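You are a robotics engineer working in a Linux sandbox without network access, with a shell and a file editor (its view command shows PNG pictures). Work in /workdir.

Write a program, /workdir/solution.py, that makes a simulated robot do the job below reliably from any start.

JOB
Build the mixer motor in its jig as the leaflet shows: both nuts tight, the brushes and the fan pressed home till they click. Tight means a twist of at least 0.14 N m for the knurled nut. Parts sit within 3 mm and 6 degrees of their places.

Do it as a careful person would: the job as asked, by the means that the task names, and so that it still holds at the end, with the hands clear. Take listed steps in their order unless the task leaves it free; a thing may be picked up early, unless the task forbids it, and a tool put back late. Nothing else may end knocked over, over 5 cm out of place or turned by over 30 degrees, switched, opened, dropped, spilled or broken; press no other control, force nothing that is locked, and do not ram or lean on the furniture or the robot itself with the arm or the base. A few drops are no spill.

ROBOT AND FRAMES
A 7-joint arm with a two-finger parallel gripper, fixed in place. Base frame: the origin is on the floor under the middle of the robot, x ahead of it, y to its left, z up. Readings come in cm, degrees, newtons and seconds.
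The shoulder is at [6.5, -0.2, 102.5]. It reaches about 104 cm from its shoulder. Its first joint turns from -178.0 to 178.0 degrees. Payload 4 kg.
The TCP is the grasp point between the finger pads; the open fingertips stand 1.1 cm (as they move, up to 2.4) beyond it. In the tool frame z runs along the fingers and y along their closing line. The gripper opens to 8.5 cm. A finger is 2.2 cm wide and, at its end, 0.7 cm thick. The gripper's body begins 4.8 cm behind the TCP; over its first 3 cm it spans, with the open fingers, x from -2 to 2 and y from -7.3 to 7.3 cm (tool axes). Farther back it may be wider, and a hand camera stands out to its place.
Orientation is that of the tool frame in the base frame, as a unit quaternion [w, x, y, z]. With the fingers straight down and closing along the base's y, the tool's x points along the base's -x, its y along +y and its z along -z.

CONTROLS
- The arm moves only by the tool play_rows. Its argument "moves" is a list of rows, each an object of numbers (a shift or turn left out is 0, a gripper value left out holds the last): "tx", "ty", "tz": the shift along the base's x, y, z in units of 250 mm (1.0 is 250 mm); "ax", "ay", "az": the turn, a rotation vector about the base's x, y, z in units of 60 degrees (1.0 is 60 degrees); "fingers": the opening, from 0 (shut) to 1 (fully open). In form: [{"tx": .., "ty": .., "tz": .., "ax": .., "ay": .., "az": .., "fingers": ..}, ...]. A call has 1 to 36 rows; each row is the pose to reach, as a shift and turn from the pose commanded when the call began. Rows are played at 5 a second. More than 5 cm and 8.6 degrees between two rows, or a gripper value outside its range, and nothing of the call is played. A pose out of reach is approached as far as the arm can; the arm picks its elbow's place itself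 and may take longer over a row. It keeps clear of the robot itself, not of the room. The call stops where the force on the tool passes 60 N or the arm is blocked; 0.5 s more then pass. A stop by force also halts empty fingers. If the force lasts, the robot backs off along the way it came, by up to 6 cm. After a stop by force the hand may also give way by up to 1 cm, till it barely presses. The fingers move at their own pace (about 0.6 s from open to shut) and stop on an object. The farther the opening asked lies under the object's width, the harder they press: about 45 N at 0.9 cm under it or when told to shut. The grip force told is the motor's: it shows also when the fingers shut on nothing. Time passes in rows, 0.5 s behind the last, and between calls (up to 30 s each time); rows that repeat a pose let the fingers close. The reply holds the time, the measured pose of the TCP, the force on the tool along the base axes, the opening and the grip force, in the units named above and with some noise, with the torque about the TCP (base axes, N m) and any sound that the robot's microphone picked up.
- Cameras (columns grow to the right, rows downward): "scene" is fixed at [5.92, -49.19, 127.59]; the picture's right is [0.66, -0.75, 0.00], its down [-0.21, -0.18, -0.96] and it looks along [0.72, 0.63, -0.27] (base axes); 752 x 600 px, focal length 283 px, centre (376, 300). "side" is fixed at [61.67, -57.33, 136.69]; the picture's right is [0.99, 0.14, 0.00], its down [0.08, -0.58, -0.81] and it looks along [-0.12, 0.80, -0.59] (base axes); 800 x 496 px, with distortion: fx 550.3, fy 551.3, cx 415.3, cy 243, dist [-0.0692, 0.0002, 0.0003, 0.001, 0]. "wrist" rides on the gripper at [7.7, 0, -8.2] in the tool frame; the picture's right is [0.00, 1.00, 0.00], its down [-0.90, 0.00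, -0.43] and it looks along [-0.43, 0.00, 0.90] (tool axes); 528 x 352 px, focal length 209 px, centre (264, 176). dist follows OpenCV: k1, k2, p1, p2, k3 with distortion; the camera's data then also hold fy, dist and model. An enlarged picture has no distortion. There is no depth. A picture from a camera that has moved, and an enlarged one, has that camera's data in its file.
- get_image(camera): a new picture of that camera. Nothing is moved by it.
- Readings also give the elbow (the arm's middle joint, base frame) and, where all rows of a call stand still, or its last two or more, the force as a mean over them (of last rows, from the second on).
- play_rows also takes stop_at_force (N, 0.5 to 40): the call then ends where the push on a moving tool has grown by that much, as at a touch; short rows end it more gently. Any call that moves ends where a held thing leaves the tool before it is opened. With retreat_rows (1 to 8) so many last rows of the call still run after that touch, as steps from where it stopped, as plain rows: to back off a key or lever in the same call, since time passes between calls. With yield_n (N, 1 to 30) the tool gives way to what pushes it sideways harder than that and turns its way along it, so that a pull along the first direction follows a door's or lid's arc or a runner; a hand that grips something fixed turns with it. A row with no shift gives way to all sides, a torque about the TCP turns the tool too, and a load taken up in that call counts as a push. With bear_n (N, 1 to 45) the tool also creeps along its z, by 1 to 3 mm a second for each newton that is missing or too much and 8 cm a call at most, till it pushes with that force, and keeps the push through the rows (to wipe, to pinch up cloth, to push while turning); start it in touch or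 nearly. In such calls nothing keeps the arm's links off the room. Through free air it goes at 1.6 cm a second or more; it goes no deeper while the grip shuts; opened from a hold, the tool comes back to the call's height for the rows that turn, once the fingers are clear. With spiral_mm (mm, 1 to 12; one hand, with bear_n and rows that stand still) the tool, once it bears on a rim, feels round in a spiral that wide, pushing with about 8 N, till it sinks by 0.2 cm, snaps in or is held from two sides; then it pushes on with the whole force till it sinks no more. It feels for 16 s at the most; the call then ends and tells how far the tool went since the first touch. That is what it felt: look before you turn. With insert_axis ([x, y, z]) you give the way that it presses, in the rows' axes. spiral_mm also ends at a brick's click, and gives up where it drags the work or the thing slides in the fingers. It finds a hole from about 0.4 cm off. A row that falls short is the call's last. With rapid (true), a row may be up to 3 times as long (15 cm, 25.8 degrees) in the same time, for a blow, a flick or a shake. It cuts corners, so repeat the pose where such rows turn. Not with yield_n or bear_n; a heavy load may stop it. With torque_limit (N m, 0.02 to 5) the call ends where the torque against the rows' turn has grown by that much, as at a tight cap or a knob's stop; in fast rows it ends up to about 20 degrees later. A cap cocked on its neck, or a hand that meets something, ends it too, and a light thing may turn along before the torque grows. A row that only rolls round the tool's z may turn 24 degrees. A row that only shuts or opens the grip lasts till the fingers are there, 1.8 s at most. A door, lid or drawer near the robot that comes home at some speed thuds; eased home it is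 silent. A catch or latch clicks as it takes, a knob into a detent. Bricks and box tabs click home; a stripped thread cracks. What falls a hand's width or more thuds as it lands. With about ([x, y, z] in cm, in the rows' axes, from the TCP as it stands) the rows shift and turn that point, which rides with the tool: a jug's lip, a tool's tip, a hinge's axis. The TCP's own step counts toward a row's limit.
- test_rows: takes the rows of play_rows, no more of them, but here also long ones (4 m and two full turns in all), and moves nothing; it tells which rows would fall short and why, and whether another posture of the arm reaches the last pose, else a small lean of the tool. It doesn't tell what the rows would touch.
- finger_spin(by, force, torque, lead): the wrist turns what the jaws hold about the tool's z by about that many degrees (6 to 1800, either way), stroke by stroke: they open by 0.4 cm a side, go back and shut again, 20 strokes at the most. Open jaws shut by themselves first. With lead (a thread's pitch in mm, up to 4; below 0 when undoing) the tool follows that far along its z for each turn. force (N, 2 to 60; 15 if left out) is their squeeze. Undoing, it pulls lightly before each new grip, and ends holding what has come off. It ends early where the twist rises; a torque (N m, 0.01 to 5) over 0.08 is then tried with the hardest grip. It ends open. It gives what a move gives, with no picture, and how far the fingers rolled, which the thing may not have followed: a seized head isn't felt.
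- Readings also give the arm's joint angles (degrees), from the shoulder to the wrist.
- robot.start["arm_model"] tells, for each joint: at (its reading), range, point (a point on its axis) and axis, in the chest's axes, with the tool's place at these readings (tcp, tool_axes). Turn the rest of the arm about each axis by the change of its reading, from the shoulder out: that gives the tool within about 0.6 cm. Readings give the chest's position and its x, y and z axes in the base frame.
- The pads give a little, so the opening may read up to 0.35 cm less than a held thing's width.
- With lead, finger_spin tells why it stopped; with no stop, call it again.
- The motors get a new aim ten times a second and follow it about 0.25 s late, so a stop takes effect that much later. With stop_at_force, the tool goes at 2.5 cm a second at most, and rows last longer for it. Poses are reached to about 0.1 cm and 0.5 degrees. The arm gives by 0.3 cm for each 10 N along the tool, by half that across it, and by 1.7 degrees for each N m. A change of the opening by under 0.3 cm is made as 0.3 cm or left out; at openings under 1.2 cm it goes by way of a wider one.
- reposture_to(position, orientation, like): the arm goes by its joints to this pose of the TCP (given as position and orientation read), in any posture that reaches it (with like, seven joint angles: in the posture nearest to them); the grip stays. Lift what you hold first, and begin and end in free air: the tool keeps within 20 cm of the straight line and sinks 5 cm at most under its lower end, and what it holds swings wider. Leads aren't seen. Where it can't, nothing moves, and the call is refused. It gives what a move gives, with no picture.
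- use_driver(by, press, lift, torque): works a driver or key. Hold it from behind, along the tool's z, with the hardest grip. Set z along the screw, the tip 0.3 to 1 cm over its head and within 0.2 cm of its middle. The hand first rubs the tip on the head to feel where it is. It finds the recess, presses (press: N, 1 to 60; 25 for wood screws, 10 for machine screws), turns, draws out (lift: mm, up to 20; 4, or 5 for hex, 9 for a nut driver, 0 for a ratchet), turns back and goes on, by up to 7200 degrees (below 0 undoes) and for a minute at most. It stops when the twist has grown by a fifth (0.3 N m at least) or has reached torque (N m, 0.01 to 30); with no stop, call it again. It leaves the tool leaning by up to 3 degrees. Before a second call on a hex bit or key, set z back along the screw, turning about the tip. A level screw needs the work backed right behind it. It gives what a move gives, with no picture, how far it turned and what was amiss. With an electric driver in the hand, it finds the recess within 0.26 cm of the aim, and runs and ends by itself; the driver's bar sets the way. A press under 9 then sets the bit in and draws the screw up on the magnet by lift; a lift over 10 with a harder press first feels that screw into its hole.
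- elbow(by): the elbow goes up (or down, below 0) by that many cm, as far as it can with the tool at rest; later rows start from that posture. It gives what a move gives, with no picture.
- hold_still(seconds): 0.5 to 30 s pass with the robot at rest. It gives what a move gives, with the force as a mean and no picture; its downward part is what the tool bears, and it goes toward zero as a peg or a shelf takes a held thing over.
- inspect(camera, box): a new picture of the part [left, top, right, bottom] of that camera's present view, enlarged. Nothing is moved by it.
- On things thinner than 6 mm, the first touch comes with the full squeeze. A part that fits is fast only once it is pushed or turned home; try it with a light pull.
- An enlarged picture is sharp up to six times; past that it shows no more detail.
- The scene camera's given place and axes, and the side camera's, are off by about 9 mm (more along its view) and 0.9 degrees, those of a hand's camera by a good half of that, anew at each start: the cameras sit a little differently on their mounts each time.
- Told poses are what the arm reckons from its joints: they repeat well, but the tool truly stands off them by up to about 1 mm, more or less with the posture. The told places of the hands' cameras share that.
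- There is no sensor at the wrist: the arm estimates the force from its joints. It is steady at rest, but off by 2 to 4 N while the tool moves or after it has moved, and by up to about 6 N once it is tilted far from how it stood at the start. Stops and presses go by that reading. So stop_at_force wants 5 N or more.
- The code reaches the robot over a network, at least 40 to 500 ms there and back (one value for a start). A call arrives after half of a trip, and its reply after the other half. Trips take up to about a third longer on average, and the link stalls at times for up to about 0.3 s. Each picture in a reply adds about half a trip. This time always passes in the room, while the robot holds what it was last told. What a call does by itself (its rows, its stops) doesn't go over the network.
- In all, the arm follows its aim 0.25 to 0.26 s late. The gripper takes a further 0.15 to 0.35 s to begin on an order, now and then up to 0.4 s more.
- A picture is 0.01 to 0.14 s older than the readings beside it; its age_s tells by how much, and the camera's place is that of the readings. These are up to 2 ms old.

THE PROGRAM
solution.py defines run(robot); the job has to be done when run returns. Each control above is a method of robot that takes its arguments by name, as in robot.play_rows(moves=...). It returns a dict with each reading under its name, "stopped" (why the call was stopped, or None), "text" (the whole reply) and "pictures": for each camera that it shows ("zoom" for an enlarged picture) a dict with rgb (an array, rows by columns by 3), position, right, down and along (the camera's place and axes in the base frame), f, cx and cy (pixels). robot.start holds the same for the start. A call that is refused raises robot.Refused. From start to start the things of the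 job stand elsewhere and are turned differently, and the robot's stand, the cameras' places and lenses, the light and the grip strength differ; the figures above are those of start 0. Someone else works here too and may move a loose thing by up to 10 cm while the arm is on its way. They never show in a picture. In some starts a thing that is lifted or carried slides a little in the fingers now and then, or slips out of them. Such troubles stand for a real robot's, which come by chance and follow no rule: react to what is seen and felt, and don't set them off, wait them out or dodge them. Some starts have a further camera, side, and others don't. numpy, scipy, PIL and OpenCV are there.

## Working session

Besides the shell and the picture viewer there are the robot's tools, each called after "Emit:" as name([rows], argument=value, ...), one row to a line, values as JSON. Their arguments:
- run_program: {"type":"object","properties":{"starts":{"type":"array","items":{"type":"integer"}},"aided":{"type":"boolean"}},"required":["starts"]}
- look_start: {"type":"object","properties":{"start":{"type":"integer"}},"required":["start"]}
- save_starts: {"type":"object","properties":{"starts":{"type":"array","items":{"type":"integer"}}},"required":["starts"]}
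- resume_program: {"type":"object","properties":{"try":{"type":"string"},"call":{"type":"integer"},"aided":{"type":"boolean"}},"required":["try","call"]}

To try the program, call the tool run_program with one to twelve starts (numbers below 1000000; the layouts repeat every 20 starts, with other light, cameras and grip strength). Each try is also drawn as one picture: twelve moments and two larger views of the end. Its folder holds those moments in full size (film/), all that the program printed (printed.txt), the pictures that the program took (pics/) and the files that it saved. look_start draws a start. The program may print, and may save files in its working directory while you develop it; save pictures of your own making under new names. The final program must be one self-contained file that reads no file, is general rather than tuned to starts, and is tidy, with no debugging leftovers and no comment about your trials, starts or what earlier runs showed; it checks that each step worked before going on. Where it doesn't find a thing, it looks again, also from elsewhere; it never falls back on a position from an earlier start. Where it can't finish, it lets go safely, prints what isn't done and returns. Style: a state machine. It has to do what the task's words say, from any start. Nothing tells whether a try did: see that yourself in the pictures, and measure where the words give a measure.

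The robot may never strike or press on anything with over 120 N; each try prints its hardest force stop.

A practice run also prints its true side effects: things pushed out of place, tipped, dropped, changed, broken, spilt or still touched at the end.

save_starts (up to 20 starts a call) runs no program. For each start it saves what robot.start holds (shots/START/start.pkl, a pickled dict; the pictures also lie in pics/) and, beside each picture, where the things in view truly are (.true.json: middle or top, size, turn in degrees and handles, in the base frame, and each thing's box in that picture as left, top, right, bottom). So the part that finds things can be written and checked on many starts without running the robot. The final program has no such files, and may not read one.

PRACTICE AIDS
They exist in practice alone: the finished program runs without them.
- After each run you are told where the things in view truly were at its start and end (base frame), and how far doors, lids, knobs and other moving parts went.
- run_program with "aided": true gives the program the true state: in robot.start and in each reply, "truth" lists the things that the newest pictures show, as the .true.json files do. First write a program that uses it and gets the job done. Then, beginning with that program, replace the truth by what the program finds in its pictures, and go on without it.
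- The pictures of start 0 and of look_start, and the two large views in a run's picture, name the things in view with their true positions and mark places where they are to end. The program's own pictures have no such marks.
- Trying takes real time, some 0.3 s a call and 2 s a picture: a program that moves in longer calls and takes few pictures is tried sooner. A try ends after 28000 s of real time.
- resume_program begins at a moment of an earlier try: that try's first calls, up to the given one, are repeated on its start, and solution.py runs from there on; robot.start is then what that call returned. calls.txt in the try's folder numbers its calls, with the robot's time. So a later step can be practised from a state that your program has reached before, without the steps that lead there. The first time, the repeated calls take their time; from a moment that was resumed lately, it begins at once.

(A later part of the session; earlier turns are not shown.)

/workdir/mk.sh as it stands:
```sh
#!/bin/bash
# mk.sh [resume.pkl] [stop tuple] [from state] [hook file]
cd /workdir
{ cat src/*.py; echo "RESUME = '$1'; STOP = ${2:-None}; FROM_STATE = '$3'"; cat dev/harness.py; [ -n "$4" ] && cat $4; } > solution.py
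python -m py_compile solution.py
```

```bash
cd /workdir && ls runs/073_start205/s06* runs/073_start332/s036* ; ./mk.sh "073_start205/s0600_11_plan.pkl 073_start332/s0363_5_plan.pkl" 1 && python dev/final.py /tmp/final_check.py; cat /tmp/t20.py; cat /tmp/t20.out
```

```text
runs/073_start205/s0600_11_choose.pkl
runs/073_start205/s0600_11_plan.pkl
runs/073_start205/s0600_11_recover.pkl
runs/073_start205/s0607_11_plan.pkl
runs/073_start205/s0607_11_survey.pkl
runs/073_start205/s0662_11_choose.pkl
runs/073_start205/s0662_11_take_stock.pkl
runs/073_start205/s0669_11_choose.pkl
runs/073_start205/s0669_11_plan.pkl
runs/073_start205/s0669_11_recover.pkl
runs/073_start205/s0676_11_plan.pkl
runs/073_start205/s0676_11_survey.pkl
runs/073_start332/s0363_5_choose.pkl
runs/073_start332/s0363_5_plan.pkl
runs/073_start332/s0363_5_recover.pkl
runs/073_start332/s0367_5_plan.pkl
runs/073_start332/s0367_5_survey.pkl
unused in keep_to {'pixels'}
2577 lines; longest 120 ; over 120: 0
__name__='x'
exec(open('/workdir/dev/tools.py').read())
import time
load_chart=lambda *a: None
job=load_state(glob.glob('runs/073_start205/s0607_*plan.pkl')[0][5:]); B=job.bench; B.things.remove(job.part)
for t in B.things: t.cornered=False
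rng=np.random.default_rng(0); room=Room(B)
for kind,att in [('nut',UPRIGHT),('nut',LYING),('brush',UPRIGHT),('sleeve',LYING),('bearing',UPRIGHT),('fan',UPRIGHT)]:
    res=[]
    for where in ['jig','jig','jig','board','board','block','leaflet','leaflet','on','on','on','on']:
        f=B.all('jig' if where=='on' else where)[0]
        for _ in range(20000):
            p=f.skin[rng.integers(len(f.skin))]+np.r_[rng.normal(0,2,2),0]; z=float(B.support(p))
            if (z>B.height+1)!=(where=='on') or where!='on' and z>B.height+.1 or math.dist(p[:2],job.arm.shoulder[:2])>80: continue
            th=Thing(kind,at_rest(SOLIDS[kind],turn(Z,rng.uniform(0,360))@att,np.r_[p[:2],z])); sk=th.skin; up=sk[sk[:,2]>z+0.35]
            if any(o.solid.covers(carry(inv(o.pose),up)).any() for o in B.things): continue
            if where=='leaflet' and carry(inv(f.pose),th.centre)[2]<0: continue
            if where=='on' or room.tree.query(up)[0].min()<0.4: break
        else: continue
        th.cornered=True; th.examined=True; B.things.append(th); job.part=th
        ok=job.step_cost(th)[1] or job.stage(th).grasp()[1]
        res.append(where+('+' if ok else '-'+str(carry(inv(f.pose),th.centre)[:2].round(1)))); B.things.remove(th)
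    print(kind,' '.join(res),flush=True)
```

Emit:
resume_program(try="073_start205", call=600)

```text
start 205: the program ran to its end; ended at 1612 s after 76 calls; force stops 0; side effects: none; picture: runs/074_start205/film.png
truly, at the start (base frame, cm): lower bracket middle [41.2, 60.5, 80.3], turned 128.0 degrees; sealed bearing middle [50.1, 28.8, 73.7], turned -54.0 degrees; mixer armature middle [25.2, 64.6, 73.8], turned -149.0 degrees; air baffle middle [30.4, 52.4, 72.8], turned 67.0 degrees; field coil middle [22.7, 40.9, 75.6], turned 92.0 degrees; upper bracket middle [58.4, 34.6, 73.7], turned -72.0 degrees; sealed bearing middle [53.6, 23.9, 73.7], turned -54.0 degrees; spacer sleeve middle [69.1, 35.5, 74.1], turned -17.0 degrees; spacer sleeve middle [59.3, 6.3, 74.1], turned 33.0 degrees; knurled nut middle [59.9, 11.6, 72.8], turned -49.0 degrees; carbon brush middle [69.3, 30.8, 72.7], turned -53.0 degrees; knurled nut middle [60.5, 44.1, 72.8], turned 42.0 degrees; carbon brush middle [70.2, 20.6, 72.7], turned -33.0 degrees; cooling fan middle [43.0, 47.6, 72.8], turned -117.0 degrees; parts board middle [50.8, 21.9, 73.0], turned -54.0 degrees
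truly, at the end (base frame, cm): lower bracket middle [38.8, 38.8, 81.3], turned 135.0 degrees; sealed bearing middle [38.8, 38.8, 75.1], turned -42.0 degrees; mixer armature middle [38.8, 38.8, 82.6], turned -123.0 degrees; air baffle middle [38.8, 38.8, 77.5], turned 135.0 degrees; field coil middle [38.8, 38.8, 80.9], turned 135.0 degrees; upper bracket middle [38.8, 38.7, 86.9], turned -45.0 degrees; sealed bearing middle [38.8, 38.8, 88.9], turned -35.0 degrees; spacer sleeve middle [36.0, 41.5, 85.5], turned 60.0 degrees; spacer sleeve middle [41.5, 36.0, 85.5], turned 131.0 degrees; knurled nut middle [41.5, 36.0, 89.0], turned 20.0 degrees; carbon brush middle [36.5, 36.4, 86.0], turned -45.0 degrees; knurled nut middle [36.0, 41.6, 89.0], turned 118.0 degrees; carbon brush middle [70.2, 20.6, 72.7], turned -33.0 degrees; cooling fan middle [43.0, 47.6, 72.8], turned -117.0 degrees; parts board middle [50.8, 21.9, 73.0], turned -54.0 degrees; drilled block middle [18.4, 60.9, 73.2], turned -16.0 degrees
done 12 choose there is no way to grasp the brush
```

Emit:
resume_program(try="073_start332", call=363)

```text
start 332: the program ran to its end; ended at 982 s after 144 calls; force stops 0; side effects: none; picture: runs/075_start332/film.png
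truly, at the start (base frame, cm): lower bracket middle [29.6, 51.6, 80.3], turned -104.0 degrees; sealed bearing middle [50.9, 26.3, 73.7], turned -47.0 degrees; mixer armature middle [33.4, 66.4, 73.8], turned -167.0 degrees; air baffle middle [13.8, 71.1, 72.8], turned 60.0 degrees; field coil middle [45.8, 51.0, 75.6], turned -45.0 degrees; upper bracket middle [36.1, 30.1, 73.7], turned 79.0 degrees; sealed bearing middle [55.0, 21.9, 73.7], turned -47.0 degrees; spacer sleeve middle [49.0, 29.2, 74.9], turned 160.0 degrees; spacer sleeve middle [62.5, 5.7, 74.1], turned -127.0 degrees; knurled nut middle [58.1, 31.1, 72.8], turned -94.0 degrees; carbon brush middle [64.6, 26.2, 72.7], turned -33.0 degrees; knurled nut middle [66.4, 31.9, 72.8], turned -115.0 degrees; carbon brush middle [67.8, 23.9, 72.7], turned -29.0 degrees; cooling fan middle [71.8, 15.4, 72.8], turned 159.0 degrees; parts board middle [52.5, 19.5, 73.0], turned -47.0 degrees
truly, at the end (base frame, cm): lower bracket middle [38.7, 38.8, 81.3], turned -45.0 degrees; mixer armature middle [38.8, 38.8, 82.6], turned -134.0 degrees; air baffle middle [38.7, 38.8, 77.5], turned 135.0 degrees; field coil middle [38.7, 38.8, 80.9], turned -45.0 degrees; upper bracket middle [36.1, 30.1, 73.7], turned 79.0 degrees; sealed bearing middle [55.0, 21.9, 73.7], turned -47.0 degrees; spacer sleeve middle [35.9, 41.6, 85.5], turned 176.0 degrees; spacer sleeve middle [62.5, 5.7, 74.1], turned -127.0 degrees; knurled nut middle [58.1, 31.1, 72.8], turned -94.0 degrees; carbon brush middle [64.6, 26.2, 72.7], turned -33.0 degrees; knurled nut middle [66.4, 31.9, 72.8], turned -115.0 degrees; carbon brush middle [67.8, 23.9, 72.7], turned -29.0 degrees; cooling fan middle [71.8, 15.4, 72.8], turned 159.0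 degrees; drilled block middle [21.8, 64.2, 73.2], turned -45.0 degrees; parts board middle [52.5, 19.5, 73.0], turned -47.0 degrees; leaflet middle [70.7, 58.4, 85.3], turned -37.0 degrees
done 6 choose the part slipped out of the fingers
```

```bash
cd /workdir && cat /tmp/t20.out; sed -n 1,380p /tmp/final_check.py
```

```text
nut jig+ jig+ jig+ board+ board+ block+ leaflet+ leaflet+ on+ on+ on+ on+
nut jig-[ 3.4 -6.1] jig+ jig+ board+ board+ block+ leaflet+ leaflet+ on+ on+ on+ on+
brush jig+ jig-[-2.  -5.8] jig-[ 2.5 -6.5] board+ board+ block-[4.7 2.2] leaflet+ leaflet+ on+ on+ on+ on+
sleeve jig+ jig+ jig+ board+ board+ block+ leaflet+ leaflet+ on+ on+ on+ on+
bearing jig+ jig+ jig+ board+ board+ block+ leaflet+ leaflet+ on+ on+ on+ on+
fan jig+ jig+ jig+ board+ board+ block+ leaflet+ leaflet+ on+ on+ on+ on+
"""Builds the mixer motor in its jig, in the leaflet's order.

`Job` is a state machine. It surveys the bench with the hand camera, calibrates that camera on the jig
and takes stock of the parts. Each step then runs through

    choose -> plan -> pick -> bring -> aim -> insert or plug -> release, seat, screw or pinch -> verify

A part that can't be fitted as it lies is first set down elsewhere. A state whose check fails raises
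`Trouble`, which names the state that deals with it: recover, withdraw, slipped, trace or a new survey.
The last state, leave, lets go and draws the hand clear.
"""
import copy
import itertools
import math
import re
from collections import namedtuple

import cv2
import numpy as np
from scipy.ndimage import binary_fill_holes, distance_transform_edt, maximum_filter
from scipy.optimize import least_squares
from scipy.spatial import cKDTree
from scipy.spatial.transform import Rotation

X, Y, Z = np.eye(3)


# ---------------------------------------------------------------- geometry
# Lengths are in cm and angles in degrees; a pose is a 4 x 4 matrix.

def unit(v):
    v = np.asarray(v, float)
    return v / math.hypot(*v)


def turn(axis, angle):
    x, y, z = unit(axis).tolist()
    c, s = math.cos(math.radians(angle)), math.sin(math.radians(angle))
    k = 1 - c
    return np.array([(c + x * x * k, x * y * k - z * s, x * z * k + y * s),
                     (x * y * k + z * s, c + y * y * k, y * z * k - x * s),
                     (x * z * k - y * s, y * z * k + x * s, c + z * z * k)])


def rotvec(matrix):
    return Rotation.from_matrix(matrix[:3, :3]).as_rotvec(degrees=True)


def pose(position=(0, 0, 0), rotation=np.eye(3)):
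    result = np.eye(4)
    result[:3, :3], result[:3, 3] = rotation, position
    return result


def shift(x=0.0, y=0.0, z=0.0):
    return pose((x, y, z))


def spin(axis, angle):
    return pose(rotation=turn(axis, angle))


def twist(six):
    """The pose for a shift (first three numbers) and a rotation vector (last three)."""
    return pose(six[:3], Rotation.from_rotvec(six[3:], degrees=True).as_matrix())


def inv(p):
    return pose(-p[:3, :3].T @ p[:3, 3], p[:3, :3].T)


def carry(p, points):
    return np.asarray(points, float) @ p[:3, :3].T + p[:3, 3]


def wrap(angle, period=360):
    return (angle + period / 2) % period - period / 2


def heading(v):
    return math.degrees(math.atan2(v[1], v[0]))


def between(a, b):
    return math.degrees(math.acos(max(-1.0, min(1.0, unit(a) @ unit(b)))))


def swing(a, b):
    """The smallest rotation that takes direction a to direction b."""
    axis = np.cross(a, b)
    if np.linalg.norm(axis) < 1e-9:
        axis = np.cross(a, X if abs(unit(a)[0]) < 0.9 else Y)
    return turn(axis, between(a, b))


def blend(a, b, share):
    rotation = Rotation.from_rotvec(rotvec(b @ inv(a)) * share, degrees=True).as_matrix()
    return pose(a[:3, 3] + (b[:3, 3] - a[:3, 3]) * share, rotation @ a[:3, :3])


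def apart(a, b):
    return float(np.linalg.norm(a[:3, 3] - b[:3, 3]))


def tool_down(yaw):
    """Fingers straight down, the hand camera standing out toward this heading."""
    return turn(Z, yaw) @ np.diag([1.0, -1.0, -1.0])


class Prism:
    """A rectangle with rounded corners, raised from z0 to z1 while it widens by `flare`."""

    def __init__(self, length, width, radius, z0, z1, at=(0, 0), angle=0, flare=0.0, cut=False):
        self.half, self.radius = np.array([length, width]) / 2, radius
        self.z0, self.z1, self.flare, self.cut = z0, z1, flare, cut
        self.at, self.axes = np.array(at, float), turn(Z, angle)[:2, :2]
        self.rims, self.sides = (0, 1), not cut

    def shows(self, rims=(), sides=False):
        """Say which rims (0 foot, 1 top) and whether the sides make edges in a picture."""
        self.rims, self.sides = rims, sides
        return self

    def covers(self, points):
        q = np.abs((points[..., :2] - self.at) @ self.axes) - self.half + self.radius
        qx, qy = q[..., 0], q[..., 1]
        gap = np.hypot(np.maximum(qx, 0), np.maximum(qy, 0)) + np.minimum(np.maximum(qx, qy), 0)
        t = (points[..., 2] - self.z0) / (self.z1 - self.z0)
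        return (t >= 0) & (t <= 1) & (gap < self.radius + self.flare * t)

    def outline(self, step):
        """Points round the foot, and their outward normals."""
        core, points, normals = self.half - self.radius, [], []
        corners = np.array([(1, 1), (-1, 1), (-1, -1), (1, -1), (1, 1)]) * core
        for i in range(4):
            count = math.ceil(self.radius * math.pi / 2 / step)
            for a in (i + (np.arange(count) + 0.5) / count) * math.pi / 2:
                normals.append((math.cos(a), math.sin(a)))
                points.append(corners[i] + self.radius * np.array(normals[-1]))
            side = (math.cos((i + 1) * math.pi / 2), math.sin((i + 1) * math.pi / 2))
            count = round(np.linalg.norm(corners[i + 1] - corners[i]) / step)
            for t in (np.arange(count) + 0.5) / max(count, 1):
                normals.append(side)
                points.append(corners[i] * (1 - t) + corners[i + 1] * t + self.radius * np.array(side))
        return np.array(points) @ self.axes.T + self.at, np.array(normals) @ self.axes.T


def disc(diameter, z0, z1, at=(0, 0), top=None, cut=False):
    flare = 0.0 if top is None else (top - diameter) / 2
    return Prism(diameter, diameter, diameter / 2, z0, z1, at, flare=flare, cut=cut)


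def hole(diameter, z0, z1, at=(0, 0), top=None):
    return disc(diameter, z0, z1, at, top, cut=True)


class Solid:
    """Prisms added and cut in order; it knows its creases, its skin and what it hides."""
    CELL = 0.05

    def __init__(self, prisms, step=0.15):
        self.prisms, self.step = prisms, step
        rims = [np.c_[p + n * prism.flare * t, np.full(len(p), z)]
                for prism in prisms if not prism.cut for p, n in [prism.outline(0.1)]
                for t, z in ((0, prism.z0), (1, prism.z1))]
        self.low, self.high = np.vstack(rims).min(0), np.vstack(rims).max(0)
        self.middle = (self.low + self.high) / 2
        self.size = np.linalg.norm(self.high - self.low) / 2
        self.cell = max(self.CELL, (np.prod(self.high - self.low) / 3e6) ** (1 / 3))
        axes = [np.arange(a + self.cell / 2, b, self.cell) for a, b in zip(self.low, self.high)]
        plane = np.stack(np.meshgrid(axes[0], axes[1], [0.0], indexing="ij"), -1)[:, :, 0]
        self.grid = np.stack([self.covers(plane + Z * z, z) for z in axes[2]], -1)
        self.creases = self.find_creases()
        self.walls = [(prism, *prism.outline(min(0.05, prism.radius / 3)))
                      for prism in prisms if prism.z1 - prism.z0 > 0.25 and prism.sides]
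        self.skin = self.find_skin(max(0.3, 1.6 * step))
        self.zone = None

    def covers(self, points, level=None):
        inside = np.zeros(points.shape[:-1], bool)
        for prism in self.prisms:
            if level is None or prism.z0 <= level <= prism.z1:
                part = prism.covers(points)
                inside = inside & ~part if prism.cut else inside | part
        return inside

    def find_creases(self):
        """Rim points at which the surface folds: their places, tangents and outward directions."""
        angles = (np.arange(24) + 0.5) * math.pi / 12
        found = []
        for prism in self.prisms:
            p, n = prism.outline(self.step)
            n3 = np.c_[n, np.zeros(len(n))]
            ring = np.cos(angles)[:, None, None] * n3 + np.sin(angles)[:, None, None] * Z
            for t in prism.rims:
                points = np.c_[p + n * prism.flare * t, np.full(len(p), (prism.z0, prism.z1)[t])]
                inside = self.covers(points + 0.015 * ring)
                share = inside.mean(0)
                keep = (share > 0.1) & (share < 0.9) & (np.abs(share - 0.5) > 0.07)
                outward = (ring * ~inside[..., None]).sum(0)[keep]
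                outward /= np.linalg.norm(outward, axis=1, keepdims=True)
                found.append(np.hstack([points[keep], np.cross(Z, n3[keep]), outward]))
        found = np.vstack(found)
        twins = cKDTree(found[:, :3]).query_pairs(self.step / 4, output_type="ndarray")
        return np.delete(found, twins[:, 1], 0)

    def find_skin(self, step):
        padded = np.pad(self.grid, 1)
        core = padded.copy()
        for axis in range(3):
            core &= np.roll(padded, 1, axis) & np.roll(padded, -1, axis)
        points = (np.argwhere(padded & ~core) - 0.5) * self.cell + self.low
        points = points[np.argsort(-np.linalg.norm(points - self.middle, axis=1), kind="stable")]
        cells = np.floor(points / step).astype(int) @ np.array([1, 1 << 10, 1 << 20])
        return points[np.unique(cells, return_index=True)[1]]

    def contours(self, eye):
        """The creases and the walls' outlines, as seen from this point in the solid's frame."""
        found = [self.creases]
        for prism, p, n in self.walls:
            height = prism.z1 - prism.z0
            facing = ((eye[:2] - p) * n).sum(1) - prism.flare / height * (eye[2] - prism.z0)
            count = math.ceil(height / self.step)
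            t = ((np.arange(count) + 0.5) / count)[:, None]
            for i in np.flatnonzero(facing * np.roll(facing, 1) < 0):
                share = facing[i] / (facing[i] - facing[i - 1])
                outward = np.r_[unit(n[i] + (n[i - 1] - n[i]) * share), 0]
                run = outward * prism.flare + Z * height
                points = np.r_[p[i] + (p[i - 1] - p[i]) * share, prism.z0] + t * run
                found.append(np.hstack([points, np.tile(np.r_[unit(run), outward], (count, 1))]))
        lines = np.vstack(found[1:] + [np.zeros((0, 9))])
        bare = self.covers(lines[:, :3] - 0.03 * lines[:, 6:]) & ~self.covers(lines[:, :3] + 0.03 * lines[:, 6:])
        edges = np.vstack([self.creases, lines[bare]])
        return edges if self.zone is None else edges[self.zone(edges[:, :3])]

    def within(self, zone):
        """The same solid, showing only the contour points that pass this test."""
        part = copy.copy(self)
        part.zone = zone
        return part

    def hides(self, points, eye):
        """Which points the solid hides from the eye (all in the solid's frame)."""
        rays = eye - points
        length = np.linalg.norm(rays, axis=1)
        rays /= length[:, None]
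        enter, leave = ray_span(points, rays, self.low, self.high)
        enter, leave = np.maximum(enter, 0), np.minimum(leave, length)
        hidden, crossing = np.zeros(len(points), bool), np.flatnonzero(enter < leave)
        if len(crossing):
            t = np.arange(0, (leave - enter)[crossing].max(), 2 * self.cell, dtype=np.float32)
            first = (points + rays * enter[:, None] - self.low)[crossing] / self.cell
            cells = (first.astype(np.float32)[:, None]
                     + (rays[crossing] / self.cell).astype(np.float32)[:, None] * t[:, None]).astype(np.int32)
            cells = np.clip(cells, 0, np.array(self.grid.shape) - 1)
            solid = self.grid[cells[..., 0], cells[..., 1], cells[..., 2]]
            hidden[crossing] = (solid & (t < (leave - enter)[crossing, None])).any(1)
        return hidden


def ray_span(origins, rays, low, high):
    """Where rays enter and leave a box."""
    rays = np.where(np.abs(rays) < 1e-9, 1e-9, rays)
    a, b = (low - origins) / rays, (high - origins) / rays
    return np.minimum(a, b).max(-1), np.maximum(a, b).min(-1)


# ---------------------------------------------------------------- the hand

def tip_reach(opening):
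    """How far the fingertips stand beyond the TCP."""
    return 1.13 + math.sqrt(5.715 ** 2 - (opening / 2 - 0.55) ** 2) - 4.355


def hand_boxes(opening):
    """The hand as boxes in the tool's frame: low corners, high corners, radii of the upright edges."""
    tip, y = tip_reach(opening), opening / 2
    finger = [(1.1, y, y + 0.75, tip - 3.8, tip),
              (0.8, y + 0.7, y + 1.4, tip - 3.8, tip - 0.6),
              (1.95, y + 0.1, y + 1.7, tip - 5.2, tip - 3.8),
              (1.4, y + 0.1, y + 3.15, tip - 5.7, tip - 4.4),
              (1.95, 0.6 + y * 0.3, min(y + 4.4, 7.3), tip - 7.2, tip - 5.2),
              (1.95, 0.0, 6.2 + y * 0.26, -9.5, tip - 7.2)]
    boxes = [(-x, min(s * a, s * b), z0, x, max(s * a, s * b), z1, 0) for x, a, b, z0, z1 in finger for s in (1, -1)]
    boxes += [(-2.0, -3.8, -7.9, 2.0, 3.8, -4.8, 0),      # palm
              (-3.8, -3.8, -14.2, 3.8, 3.8, -7.9, 3.8),
              (-5.0, -1.6, -14.2, -3.5, 1.6, -10.0, 0),   # cable socket
              (3.0, -1.2, -14.0, 7.0, 1.2, -9.5, 0),      # camera and its bracket
              (5.5, -2.3, -12.5, 11.0, 2.3, -6.4, 0),
              (0.0, -4.8, -19.0, 8.0, 4.8, -14.2, 1.5),
              (-4.8, -4.8, -36.0, 4.8, 4.8, -14.2, 4.8)]  # wrist
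    boxes = np.array(boxes)
    return boxes[:, :3], boxes[:, 3:6], boxes[:, 6]


SEEN_BOXES = slice(0, 13)


def hand_gap(tool, opening, points, most=3.0):
    """The distance from the hand to the nearest of the points, up to `most`."""
    low, high, radius = hand_boxes(opening)
    local = carry(inv(tool), points)
    local = local[((local > low.min(0) - most) & (local < high.max(0) + most)).all(1)]
    gap = most
    for a, b, r in zip(low, high, radius):
        q = np.abs(local - (a + b) / 2) - (b - a) / 2
        q = q[q.max(1) < gap]
        if len(q):
            side = np.hypot(*np.maximum(q[:, :2] + r, 0).T) + np.minimum((q[:, :2] + r).max(1), 0) - r
            depth = np.minimum(np.maximum(side, q[:, 2]), 0)
            gap = min(gap, (np.hypot(np.maximum(side, 0), np.maximum(q[:, 2], 0)) + depth).min())
    return float(gap)


def hand_lowest(tool, opening):
    low, high, radius = hand_boxes(opening)
    up = tool[2, :3]
    half = (high - low) / 2 - radius[:, None] * (1, 1, 0)
    return float(((low + high) / 2 @ up - half @ np.abs(up) - radius * np.hypot(*up[:2])).min() + tool[2, 3])


# ---------------------------------------------------------------- the things
# Each stands on z = 0 of its own frame; x runs from stud to stud.

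STUD_X = 3.9
STUDS = ((STUD_X, 0), (-STUD_X, 0))
PEGS = [(x, 3.5) for x in (-6, 0, 6)]
FEET = [(a * 3.6, b * 1.6) for a in (1, -1) for b in (1, -1)]


def seat(z):
    """A bearing's seat on a plate whose top is at z."""
    return [disc(2.86, z, z + 0.4), hole(2.26, z, z + 0.32).shows((0,)), hole(2.26, z + 0.32, z + 0.4, top=2.42),
            hole(1.2, z - 0.6, z)]


SHAPES = {
    "jig": [Prism(15, 10, 0.02, 0, 1.8)]
           + [p for at in FEET for p in (hole(1.06, 1.0, 1.8, at).shows(), hole(1.06, 1.72, 1.8, at, top=1.22))]
           + [disc(0.8, 1.8, 1.83, (a * 6.5, b * 3.95)) for a in (1, -1) for b in (1, -1)],
    "board": [Prism(20, 12, 0.02, 0, 0.8)] + [disc(0.55, 0.8, 1.4, (x, -2.5)) for x in (-7.5, -2.5, 2.5, 7.5)]
             + [p for at in PEGS for p in (disc(1.4, 0.8, 1.4, at), disc(0.55, 1.4, 2.0, at))],
    "leaflet": [Prism(42, 29.7, 0.02, -0.2, 0, (0, 14.85))],
    "block": [Prism(8, 8, 0.02, 0, 2.4), hole(0.88, 0.6, 2.4).shows(), hole(0.88, 2.32, 2.4, top=1.04)],
    "lower bracket": [Prism(9.62, 5.02, 0.8, 1.12, 1.7)] + seat(1.7) + [disc(1.0, 0, 1.12, at) for at in FEET]
                     + [p for at in STUDS for p in (disc(1.2, 1.7, 5.0, at),
                                                    disc(0.58, 5.0, 16.6, at).shows((0,), True),
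                                                    disc(0.58, 16.6, 16.7, at, top=0.4).shows((1,)))],
    "bearing": [disc(2.2, 0, 0.7), hole(1.9, 0.66, 0.7).shows((1,)), disc(1.2, 0.6, 0.7), hole(0.84, 0, 0.7)],
    "air baffle": [disc(6.1, 0, 1.7), Prism(9.2, 1.6, 0.75, 1.42, 1.7), hole(5.5, 0.3, 1.7), hole(3.9, 0, 0.3)]
                  + [hole(0.7, 1.42, 1.7, at) for at in STUDS],
    "field coil": [disc(5.7, 1.0, 6.2), Prism(9.18, 1.34, 0.66, 1.0, 6.2)]
                  + [Prism(4, 0.5, 0.02, 0.9, 6.3, (0, y), cut=True) for y in (3, -3)]
                  + [p.shows() for z0, z1 in ((0, 1.0), (6.2, 7.2))
                     for p in (disc(5.3, z0, z1), Prism(6, 1.5, 0.02, z0, z1, cut=True))]
                  + [hole(3.9, 0, 7.2).shows(), hole(3.9, 6.12, 6.2).shows((1,))]
                  + [p for at in STUDS for p in (hole(0.66, 0, 7, at).shows(), hole(0.66, 6.12, 6.2, at, top=0.82))],
    "armature": [disc(0.78, 0, 16.2), disc(0.6, 16.2, 17.6).shows((0,), True),
                 disc(0.6, 17.6, 17.7, top=0.44).shows((1,)), disc(1.04, 1.9, 3.4, top=1.66),
                 disc(1.8, 3.4, 3.8, top=2.7).shows(), disc(2.7, 3.8, 4.6, top=3.3).shows(), disc(3.57, 4.6, 10),
                 disc(3.3, 10, 10.8, top=2.8).shows(), disc(2.8, 10.8, 11.3, top=1.9).shows(),
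                 disc(2.38, 11.33, 13.5), disc(1.12, 13.5, 14.62, top=0.95)],
    "sleeve": [disc(1.2, 0, 4.2), hole(0.66, 0, 4.2).shows(), hole(0.66, 4.12, 4.2, top=0.82).shows((1,)),
               hole(0.82, 0, 0.08, top=0.66).shows((0,))],
    "upper bracket": [Prism(9.42, 2.5, 0.8, 2.5, 3.1), Prism(2.2, 6.4, 0.3, 2.5, 3.1)] + seat(3.1)
                     + [Prism(1.68, 1.7, 0.02, 0, 2.5, (0, y)) for y in (2.35, -2.35)]
                     + [hole(0.7, 2.5, 3.1, at) for at in STUDS],
    "nut": [disc(1.3, 0, 0.7), disc(1.88, 0.7, 1.6), hole(0.65, 0, 1.6)],
    "brush": [Prism(1.6, 1.4, 0.1, 0, 1.4, (-0.82, 0)), Prism(1.62, 0.6, 0.02, 0.42, 0.98, (0.89, 0))],
    "fan": [disc(5, 0.05, 0.24), disc(1.6, 0, 1.6)]
           + [Prism(4.96, 0.14, 0.02, 0.24, 1.22, angle=a).shows((1,)) for a in range(0, 180, 30)]
           + [hole(0.64, 0, 1.6)],
}
COARSE = {"jig": 0.25, "board": 0.25, "block": 0.25, "leaflet": 0.6}
SOLIDS = {name: Solid(prisms, COARSE.get(name, 0.12)) for name, prisms in SHAPES.items()}


# ---------------------------------------------------------------- fitting solids to pictures

class View:
```

```bash
cd /workdir && sed -n 380,790p /tmp/final_check.py
```

```text
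class View:
    """A picture of the hand camera, with the pose and opening that the hand had."""

    def __init__(self, picture, tool, opening, eye):
        self.rgb = np.ascontiguousarray(picture["rgb"][..., :3])
        self.f, self.centre = picture["f"], np.array([picture["cx"], picture["cy"]]) - 0.5
        self.tool, self.opening, self.eye = tool, opening, eye
        self.size = np.array(self.rgb.shape[1::-1])
        self.floor = 0.35 * float(self.rgb.mean()) + 5
        self.blurred, self.fields = {}, {}

    @property
    def camera(self):
        return self.tool @ self.eye.mount

    def pixels(self, local):
        return local[..., :2] / np.maximum(local[..., 2:], 1e-3) * self.f + self.centre

    def project(self, points):
        return self.pixels(carry(inv(self.camera), points))

    def holds(self, pixels, margin=3):
        return ((pixels > margin) & (pixels < self.size - 1 - margin)).all(-1)

    def smooth(self, blur):
        return cv2.GaussianBlur(self.rgb.astype(np.float32), (0, 0), blur)

    def sample(self, pixels, blur):
        if blur not in self.blurred:
            if len(self.blurred) > 2:
                self.blurred.clear()
            self.blurred[blur] = self.smooth(blur)
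        grid = pixels.astype(np.float32)
        return cv2.remap(self.blurred[blur], grid[..., 0], grid[..., 1], cv2.INTER_LINEAR,
                         borderMode=cv2.BORDER_REPLICATE)

    def edge_field(self, pixel):
        """Edge directions as doubled angles, in cells of about this many pixels."""
        shrink = 2 ** (max(0, round(2 * math.log2(pixel))) / 2)
        if shrink not in self.fields:
            small = cv2.resize(self.smooth(0.4 * shrink + 0.4), None, fx=1 / shrink, fy=1 / shrink,
                               interpolation=cv2.INTER_LINEAR)
            level = cv2.blur(small.mean(-1), (3, 3))[..., None] + self.floor
            gx, gy = (cv2.Sobel(small, cv2.CV_32F, *d, scale=0.25) / level for d in ((1, 0), (0, 1)))
            xx, yy, xy = (gx * gx).sum(-1), (gy * gy).sum(-1), (gx * gy).sum(-1)
            field = np.dstack([xx - yy, 2 * xy]) / (xx + yy + 0.12 ** 2)[..., None]
            self.fields[shrink] = cv2.GaussianBlur(field, (0, 0), 0.7)
        return self.fields[shrink], shrink

    def behind_hand(self, points):
        """Which points (in the tool's frame) the fingers may hide."""
        low, high, _ = hand_boxes(self.opening)
        eye = self.eye.mount[:3, 3]
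        enter, leave = ray_span(eye, (points - eye)[:, None], low[SEEN_BOXES] - self.eye.doubt,
                                high[SEEN_BOXES] + self.eye.doubt)
        return ((enter < leave) & (enter > 0) & (enter < 1)).any(1)

    def visible(self, solid, placed, others=()):
        """The contour points of a solid that this picture shows."""
        eye = self.camera[:3, 3]
        local_eye = carry(inv(placed), eye)
        edges = solid.contours(local_eye)
        edges = edges[self.holds(self.project(carry(placed, edges[:, :3])))]
        edges = edges[~self.behind_hand(carry(inv(self.tool) @ placed, edges[:, :3]))]
        edges = edges[~solid.hides(edges[:, :3] + 1.5 * solid.cell * edges[:, 6:], local_eye)]
        for other, at in others:
            lifted = carry(inv(at) @ placed, edges[:, :3] + 0.08 * edges[:, 6:])
            edges = edges[~other.hides(lifted, carry(inv(at), eye))]
        return edges


class Trace:
    """The contour of a solid in one view, and the picture's edges that lie beside it."""

    def __init__(self, view, edges, to_camera, reach):
        self.view, self.edges, self.points = view, edges, edges[:, :3]
        local = carry(to_camera, self.points)
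        self.origin = view.pixels(local)
        along = view.pixels(local + 0.01 * edges[:, 3:6] @ to_camera[:3, :3].T) - self.origin
        along /= np.linalg.norm(along, axis=1, keepdims=True) + 1e-12
        self.normal = along[:, ::-1] * (1, -1)
        self.scale = view.f / np.median(local[:, 2])
        step = max(1.0, reach * self.scale / 16)
        count = max(4, math.ceil(reach * self.scale / step))
        self.offsets = np.arange(-count - 2, count + 3) * step
        line = self.origin[:, None] + self.offsets[:, None] * self.normal[:, None]
        blur = round(0.8 * step * 2) / 2
        left, mid, right = (view.sample(line + k * 1.5 * step * along[:, None], blur) for k in (-1, 0, 1))
        mean = (left + mid + right) / 3
        level = mean[:, 1:-1].mean(-1) + view.floor
        across = np.linalg.norm(mean[:, 2:] - mean[:, :-2], axis=-1) / level
        lengthwise = np.linalg.norm(right - left, axis=-1)[:, 1:-1] / 1.5 / level
        before, here, after = across[:, :-2], across[:, 1:-1], across[:, 2:]
        power = np.maximum(here - lengthwise[:, 1:-1], 0) ** 2
        self.strength = np.where((here > before) & (here >= after), power / (power + 0.06 ** 2), 0)
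        bend = np.minimum(before - 2 * here + after, -1e-9)
        self.found = self.offsets[2:-2] + step * np.clip(0.5 * (before - after) / bend, -0.5, 0.5)

    def place(self, to_camera):
        return ((self.view.pixels(carry(to_camera, self.points)) - self.origin) * self.normal).sum(1)

    def match(self, place, spread):
        """For each point the way to its likeliest edge (cm), and that edge's weight."""
        gap = (self.found - place[:, None]) / self.scale
        spread = max(spread, 0.8 / self.scale)
        weight = self.strength * np.exp(-0.5 * (gap / spread) ** 2)
        best = (np.arange(len(gap)), weight.argmax(1))
        return gap[best], weight[best]


def align(sights, sigma, reach, start=None, finest=0.022):
    """Fit parameters with a prior of spread `sigma`, so that solids lie on the edges of pictures.

    A sight is (view, solid, function from the parameters to the solid's pose, what may hide it).
    Returns the parameters and the share of the contour that found an edge.
    """
    sigma = np.asarray(sigma, float)
    x = np.zeros(len(sigma)) if start is None else np.array(start, float)
    spread, traces = reach / 2, []
    while True:
        traces = []
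        for view, solid, placing, others in sights:
            edges = view.visible(solid, placing(x), others)
            if len(edges) > 8:
                traces.append((Trace(view, edges, inv(view.camera) @ placing(x), 2.5 * spread), placing))
        if not traces:
            return x, 0.0
        frames = [inv(trace.view.camera) for trace, _ in traces]
        for _ in range(6):
            rows, gaps, weights = [], [], []
            for (trace, placing), frame in zip(traces, frames):
                place = trace.place(frame @ placing(x))
                gap, weight = trace.match(place, spread)
                rows.append(np.stack([trace.place(frame @ placing(x + d)) - place
                                      for d in np.eye(len(x)) * 1e-3], 1) / (1e-3 * trace.scale))
                gaps.append(gap)
                weights.append(weight)
            rows, gaps, weights = np.vstack(rows), np.concatenate(gaps), np.concatenate(weights)
            trust = weights / (3 * spread) ** 2
            normal = rows.T @ (rows * trust[:, None]) + np.diag(sigma ** -2)
            x = x + np.linalg.solve(normal, rows.T @ (gaps * trust) - x / sigma ** 2)
        if spread <= finest:
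            return x, float(weights.mean())
        spread = max(finest, spread * 0.55)


def sweep(solid, placed, offsets, views, grain, others=(), most=160):
    """How well the solid's contour lies on edges when it is moved by each of the offsets."""
    total, count = np.zeros(len(offsets)), 0.0
    for view in views:
        edges = view.visible(solid, placed, others)
        if len(edges) < 12:
            continue
        weight = len(edges)
        edges = edges[np.linspace(0, len(edges) - 1, min(most, len(edges))).astype(int)]
        frame = inv(view.camera)
        local = carry(frame @ placed, edges[:, :3])
        along = view.pixels(local + 0.01 * edges[:, 3:6] @ (frame @ placed)[:3, :3].T) - view.pixels(local)
        angle = 2 * np.arctan2(along[:, 1], along[:, 0])
        field, shrink = view.edge_field(0.7 * grain * view.f / np.median(local[:, 2]))
        moved = local.astype(np.float32) + (offsets @ frame[:3, :3].T).astype(np.float32)[:, None]
        grid = ((view.pixels(moved) + 0.5) / shrink - 0.5).astype(np.float32)
        found = cv2.remap(field, grid[..., 0], grid[..., 1], cv2.INTER_LINEAR)
        total -= weight * (found[..., 0] @ np.cos(angle) + found[..., 1] @ np.sin(angle)) / len(edges)
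        count += weight
    return total / max(count, 1)


def lattice(reach, grain, depth=0.0):
    across = np.arange(-round(reach / grain), round(reach / grain) + 1) * grain
    up = np.arange(-round(depth / grain), round(depth / grain) + 1) * grain
    return np.stack(np.meshgrid(across, across, up), -1).reshape(-1, 3)


def search(solid, guess, views, reach, grain, yaws=(0,), depth=0.0, others=(), floor=-math.inf):
    """The best pose above the floor among shifts of the guess and turns about the vertical, and its score."""
    offsets, spare = lattice(reach, grain, depth), carry(guess, solid.skin)[:, 2].min() - floor
    guess = shift(z=max(-spare, 0)) @ guess
    offsets, best = offsets[offsets[:, 2] >= -max(spare, 0)], (guess, -1.0)
    for yaw in yaws:
        placed = pose(guess[:3, 3], turn(Z, yaw) @ guess[:3, :3])
        scores = sweep(solid, placed, offsets, views, grain, others)
        if scores.max() > best[1]:
            best = (pose(offsets[scores.argmax()]) @ placed, float(scores.max()))
    return best


def nudged(placed, six, pivot=(0, 0, 0)):
    """A pose shifted along and turned about the outer frame's axes, round a point of its own."""
    point = carry(placed, pivot)
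    return pose(point) @ twist(six) @ pose(-point) @ placed


def farthest(solid, a, b):
    """How far any point of a solid moves from one pose to the other."""
    return float(np.linalg.norm(carry(a, solid.skin) - carry(b, solid.skin), axis=1).max())


def refine(solid, guess, views, sigma, reach, others=()):
    def placing(x):
        return nudged(guess, x, solid.middle)
    x, share = align([(view, solid, placing, others) for view in views], sigma, reach)
    return placing(x), share


# ---------------------------------------------------------------- the arm

FULL_OPEN = 8.5


class Trouble(Exception):
    """Something went otherwise than planned. `remedy` is the state that deals with it."""

    def __init__(self, what, remedy="recover"):
        super().__init__(what)
        self.remedy = remedy


class Eye:
    """Where the hand camera sits on the tool, as told and as calibrated, and how it renders the table's blue."""

    def __init__(self, told):
        self.told, self.mount, self.doubt = told, told, 1.0
        self.table = None


def camera_pose(picture):
    axes = np.column_stack([picture["right"], picture["down"], picture["along"]])
    return pose(picture["position"], Rotation.from_matrix(axes).as_matrix())


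class Arm:
    def __init__(self, robot):
        self.robot, self.heard, self.gripping = robot, [], False
        self.read(robot.start)
        self.aim, self.asked = self.tool, self.opening
        model, chest = robot.start["arm_model"], np.array(robot.start["chest position"])
        points = np.array(model["point"]) + chest
        self.shoulder = np.r_[points[0, :2], points[1, 2]]
        self.upper_arm = np.linalg.norm(points[3] - points[1])
        self.forearm = np.linalg.norm(points[5] - points[3])
        self.hand = np.linalg.norm(np.array(model["tcp"]) + chest - points[5])
        self.axles = list(zip(points, model["axis"], model["at"]))
        self.modelled = pose(model["tcp"] + chest, np.transpose(model["tool_axes"]))
        self.lens = robot.start["pictures"]["wrist"]
        self.eye = Eye(inv(self.tool) @ camera_pose(self.lens))

    def read(self, reply):
        w, x, y, z = reply["orientation"]
        self.tool = pose(reply["position"], Rotation.from_quat([x, y, z, w]).as_matrix())
        self.force, self.torque = np.array(reply["ft_force"]), np.array(reply["torque"])
        self.opening, self.joints = reply["width"], reply["joint angles"]
        self.stopped, self.text = reply["stopped"], reply["text"]
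        self.listen(reply)
        return reply

    def listen(self, reply):
        for line in re.findall(r"^heard: (.*)$", reply["text"], re.MULTILINE):
            self.heard = self.heard + re.findall(r"\w+", line)
        return reply

    @property
    def shied(self):
        """Whether the last move ended only because the arm came near the robot's own stand."""
        return "robot's body" in (self.stopped or "")

    @property
    def twisted(self):
        """Whether the wrist or the shoulder has gone over into its mirrored posture, where it soon meets its limits."""
        return self.joints[5] < 0 and abs(self.joints[4]) > 95 or abs(self.joints[2]) > 90

    # -- what the arm can reach

    def polar(self, tool):
        """Bearing, distance and height round the shoulder, then the tool's lean (two numbers) and roll."""
        offset = tool[:3, 3] - self.shoulder
        local = turn(Z, -heading(offset)) @ tool[:3, :3]
        lean = swing(-Z, local[:, 2])
        roll = heading(lean.T @ local[:, 0])
        return np.r_[heading(offset), np.hypot(*offset[:2]), tool[2, 3], rotvec(lean)[:2], roll]

    def here(self):
        """The tool's polar pose, its roll counted on past half a turn as the wrist has it."""
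        polar = self.polar(self.tool)
        if abs(polar[5]) > 140 and polar[5] * self.joints[6] < 0:
            polar[5] -= 360 * np.sign(polar[5])
        return polar

    def from_polar(self, polar):
        bearing, distance, height, lean_x, lean_y, roll = polar
        lean = Rotation.from_rotvec([lean_x, lean_y, 0], degrees=True).as_matrix()
        position = np.r_[(self.shoulder + turn(Z, bearing) @ X * distance)[:2], height]
        return pose(position, turn(Z, bearing) @ lean @ tool_down(roll))

    def from_joints(self, joints):
        tool = self.modelled
        for (point, axis, at), angle in reversed(list(zip(self.axles, joints))):
            tool = pose(point) @ spin(axis, angle - at) @ pose(-point) @ tool
        return tool

    def spare(self, tool):
        """How much reach is to spare (cm), at the elbow or at the wrist."""
        x, y, z = (tool[:3, 3] - self.hand * tool[:3, 2] - self.shoulder).tolist()
        out, length, a, b = math.hypot(x, y), math.hypot(x, y, z), self.upper_arm, self.forearm
        cosine = (b * b + length * length - a * a) / (2 * b * length)
        droop = math.acos(min(1.0, max(-1.0, cosine))) - math.asin(z / length)
        fold = between((x, y, -out * math.tan(droop)) if droop < math.pi / 2 else -Z, tool[:3, 2])
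        return min(a + b - 0.6 - length, length - 27, out - 20, (114 - fold) / 3)

    # -- moving

    def play(self, poses, opening=None, base=None, **options):
        """Play poses as rows. They count from the measured pose unless `base` is given."""
        base = self.tool if base is None else base
        if opening is not None:
            self.asked = float(np.clip(opening, 0, FULL_OPEN))
        for first in range(0, len(poses), 36):
            rows = []
            for p in poses[first:first + 36]:
                numbers = np.r_[(p[:3, 3] - base[:3, 3]) / 25, rotvec(p @ inv(base)) / 60]
                rows.append(dict(zip(("tx", "ty", "tz", "ax", "ay", "az"), map(float, numbers))))
                if opening is not None:
                    rows[-1]["fingers"] = self.asked / FULL_OPEN
                if len(rows) > 1 and np.linalg.norm(numbers[3:]) > 2.9:
                    break
            self.read(self.robot.play_rows(moves=rows, **options))
            base = self.aim = self.tool if self.stopped else poses[first + len(rows) - 1]
            if self.gripping and (self.opening < self.asked + 0.1 or "left the tool" in (self.stopped or "")):
                self.gripping = False
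                raise Trouble("the part slipped out of the fingers", "slipped")
            if self.stopped:
                return False
            if len(rows) < len(poses[first:first + 36]):
                return self.play(poses[first + len(rows):], None, base, **options)
        return True

    @staticmethod
    def line(start, goal, step=4.0, angle=7.5):
        rows = max(apart(start, goal) / step, np.linalg.norm(rotvec(goal @ inv(start))) / angle)
        count = max(1, math.ceil(rows))
        return [blend(start, goal, (i + 1) / count) for i in range(count)]

    def go(self, goal, step=4.0, opening=None, **options):
        return self.play(self.line(self.tool, goal, step), opening, **options)

    def push(self, offset, step=0.2, **options):
        """Move the commanded pose on by an offset, whatever the tool has met."""
        return self.play(self.line(self.aim, pose(offset) @ self.aim, step), base=self.aim, **options)

    def set_fingers(self, opening):
        self.play([self.aim], opening, base=self.aim)

    def raise_elbow(self, slack):
        """Bring the elbow back to its top if the upper arm has turned by more than `slack`."""
        if slack < abs(self.joints[2]) < 90:
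            self.read(self.robot.elbow(by=25))

    def go_by_joints(self, goal, like):
        x, y, z, w = Rotation.from_matrix(goal[:3, :3]).as_quat().tolist()
        try:
            self.read(self.robot.reposture_to(position=goal[:3, 3].tolist(), orientation=[w, x, y, z],
                                              like=[float(angle) for angle in like]))
        except self.robot.Refused:
            return False
        self.aim = self.tool
        return True

    def reposture(self, roll=None):
        """Take the usual posture, elbow up and wrist unturned, at a pose close by.

        Where that can't be done in one go, the wrist is straightened and turned back in hops, and then bent down.
        """
        bearing, _, height, _, _, rolled = self.polar(self.tool).tolist()
        roll = np.clip(rolled, -140, 140) if roll is None else roll
        for distance, rise, turned_to in itertools.product((45, 51, 40), (0, 5), (roll, 0, 90, -90)):
            goal = self.from_polar([bearing, distance, height + rise, 0, 0, turned_to])
            if self.go_by_joints(goal, (bearing, 10, 0, 90, 0, 80, turned_to)):
                return
        straight = (bearing, 10, 0, 100, 0, math.copysign(15, self.joints[5]), roll)
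        hops = [self.go_by_joints(self.from_joints(hop), hop) for hop in np.linspace(self.joints, straight, 6)[1:]]
        if hops[-1]:
            self.play([self.from_joints(step) for step in np.linspace(straight, (bearing, 18, 0, 73, 0, 89, roll), 20)])

    # -- seeing

    def look(self, box):
        picture = self.listen(self.robot.inspect(camera="wrist", box=[int(round(b)) for b in box]))["pictures"]["zoom"]
        camera = camera_pose(picture)
        return View(picture, camera @ inv(self.eye.told), self.opening, self.eye)

    def look_at(self, points, margin=0.6):
        """An enlarged picture that takes in these points."""
        height, width = self.lens["rgb"].shape[:2]
        local = carry(inv(self.tool @ self.eye.mount), points)
        depth = np.maximum(local[:, 2:], 3.0)
        pixels = local[:, :2] / depth * self.lens["f"] + (self.lens["cx"], self.lens["cy"])
        pixels = np.clip(pixels, 0, (width, height))
        rim = margin * self.lens["f"] / depth.min()
        share = np.clip(((np.ptp(pixels, axis=0) + 2 * rim) / (width, height)).max(), 1 / 6, 0.9)
        size = share * np.array([width, height])
        corner = np.clip((pixels.min(0) + pixels.max(0) - size) / 2, 0, (width, height) - size)
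        return self.look(np.r_[corner, corner + size])


# ---------------------------------------------------------------- what stands on the bench, and ways past it

class Thing:
    def __init__(self, kind, placed):
        self.kind, self.pose = kind, placed
        self.fitted, self.examined, self.cornered, self.flat = False, False, False, True
        self.rolled, self.carbon = False, math.inf      # of a brush: if it lies on its side, and its carbon's width
```

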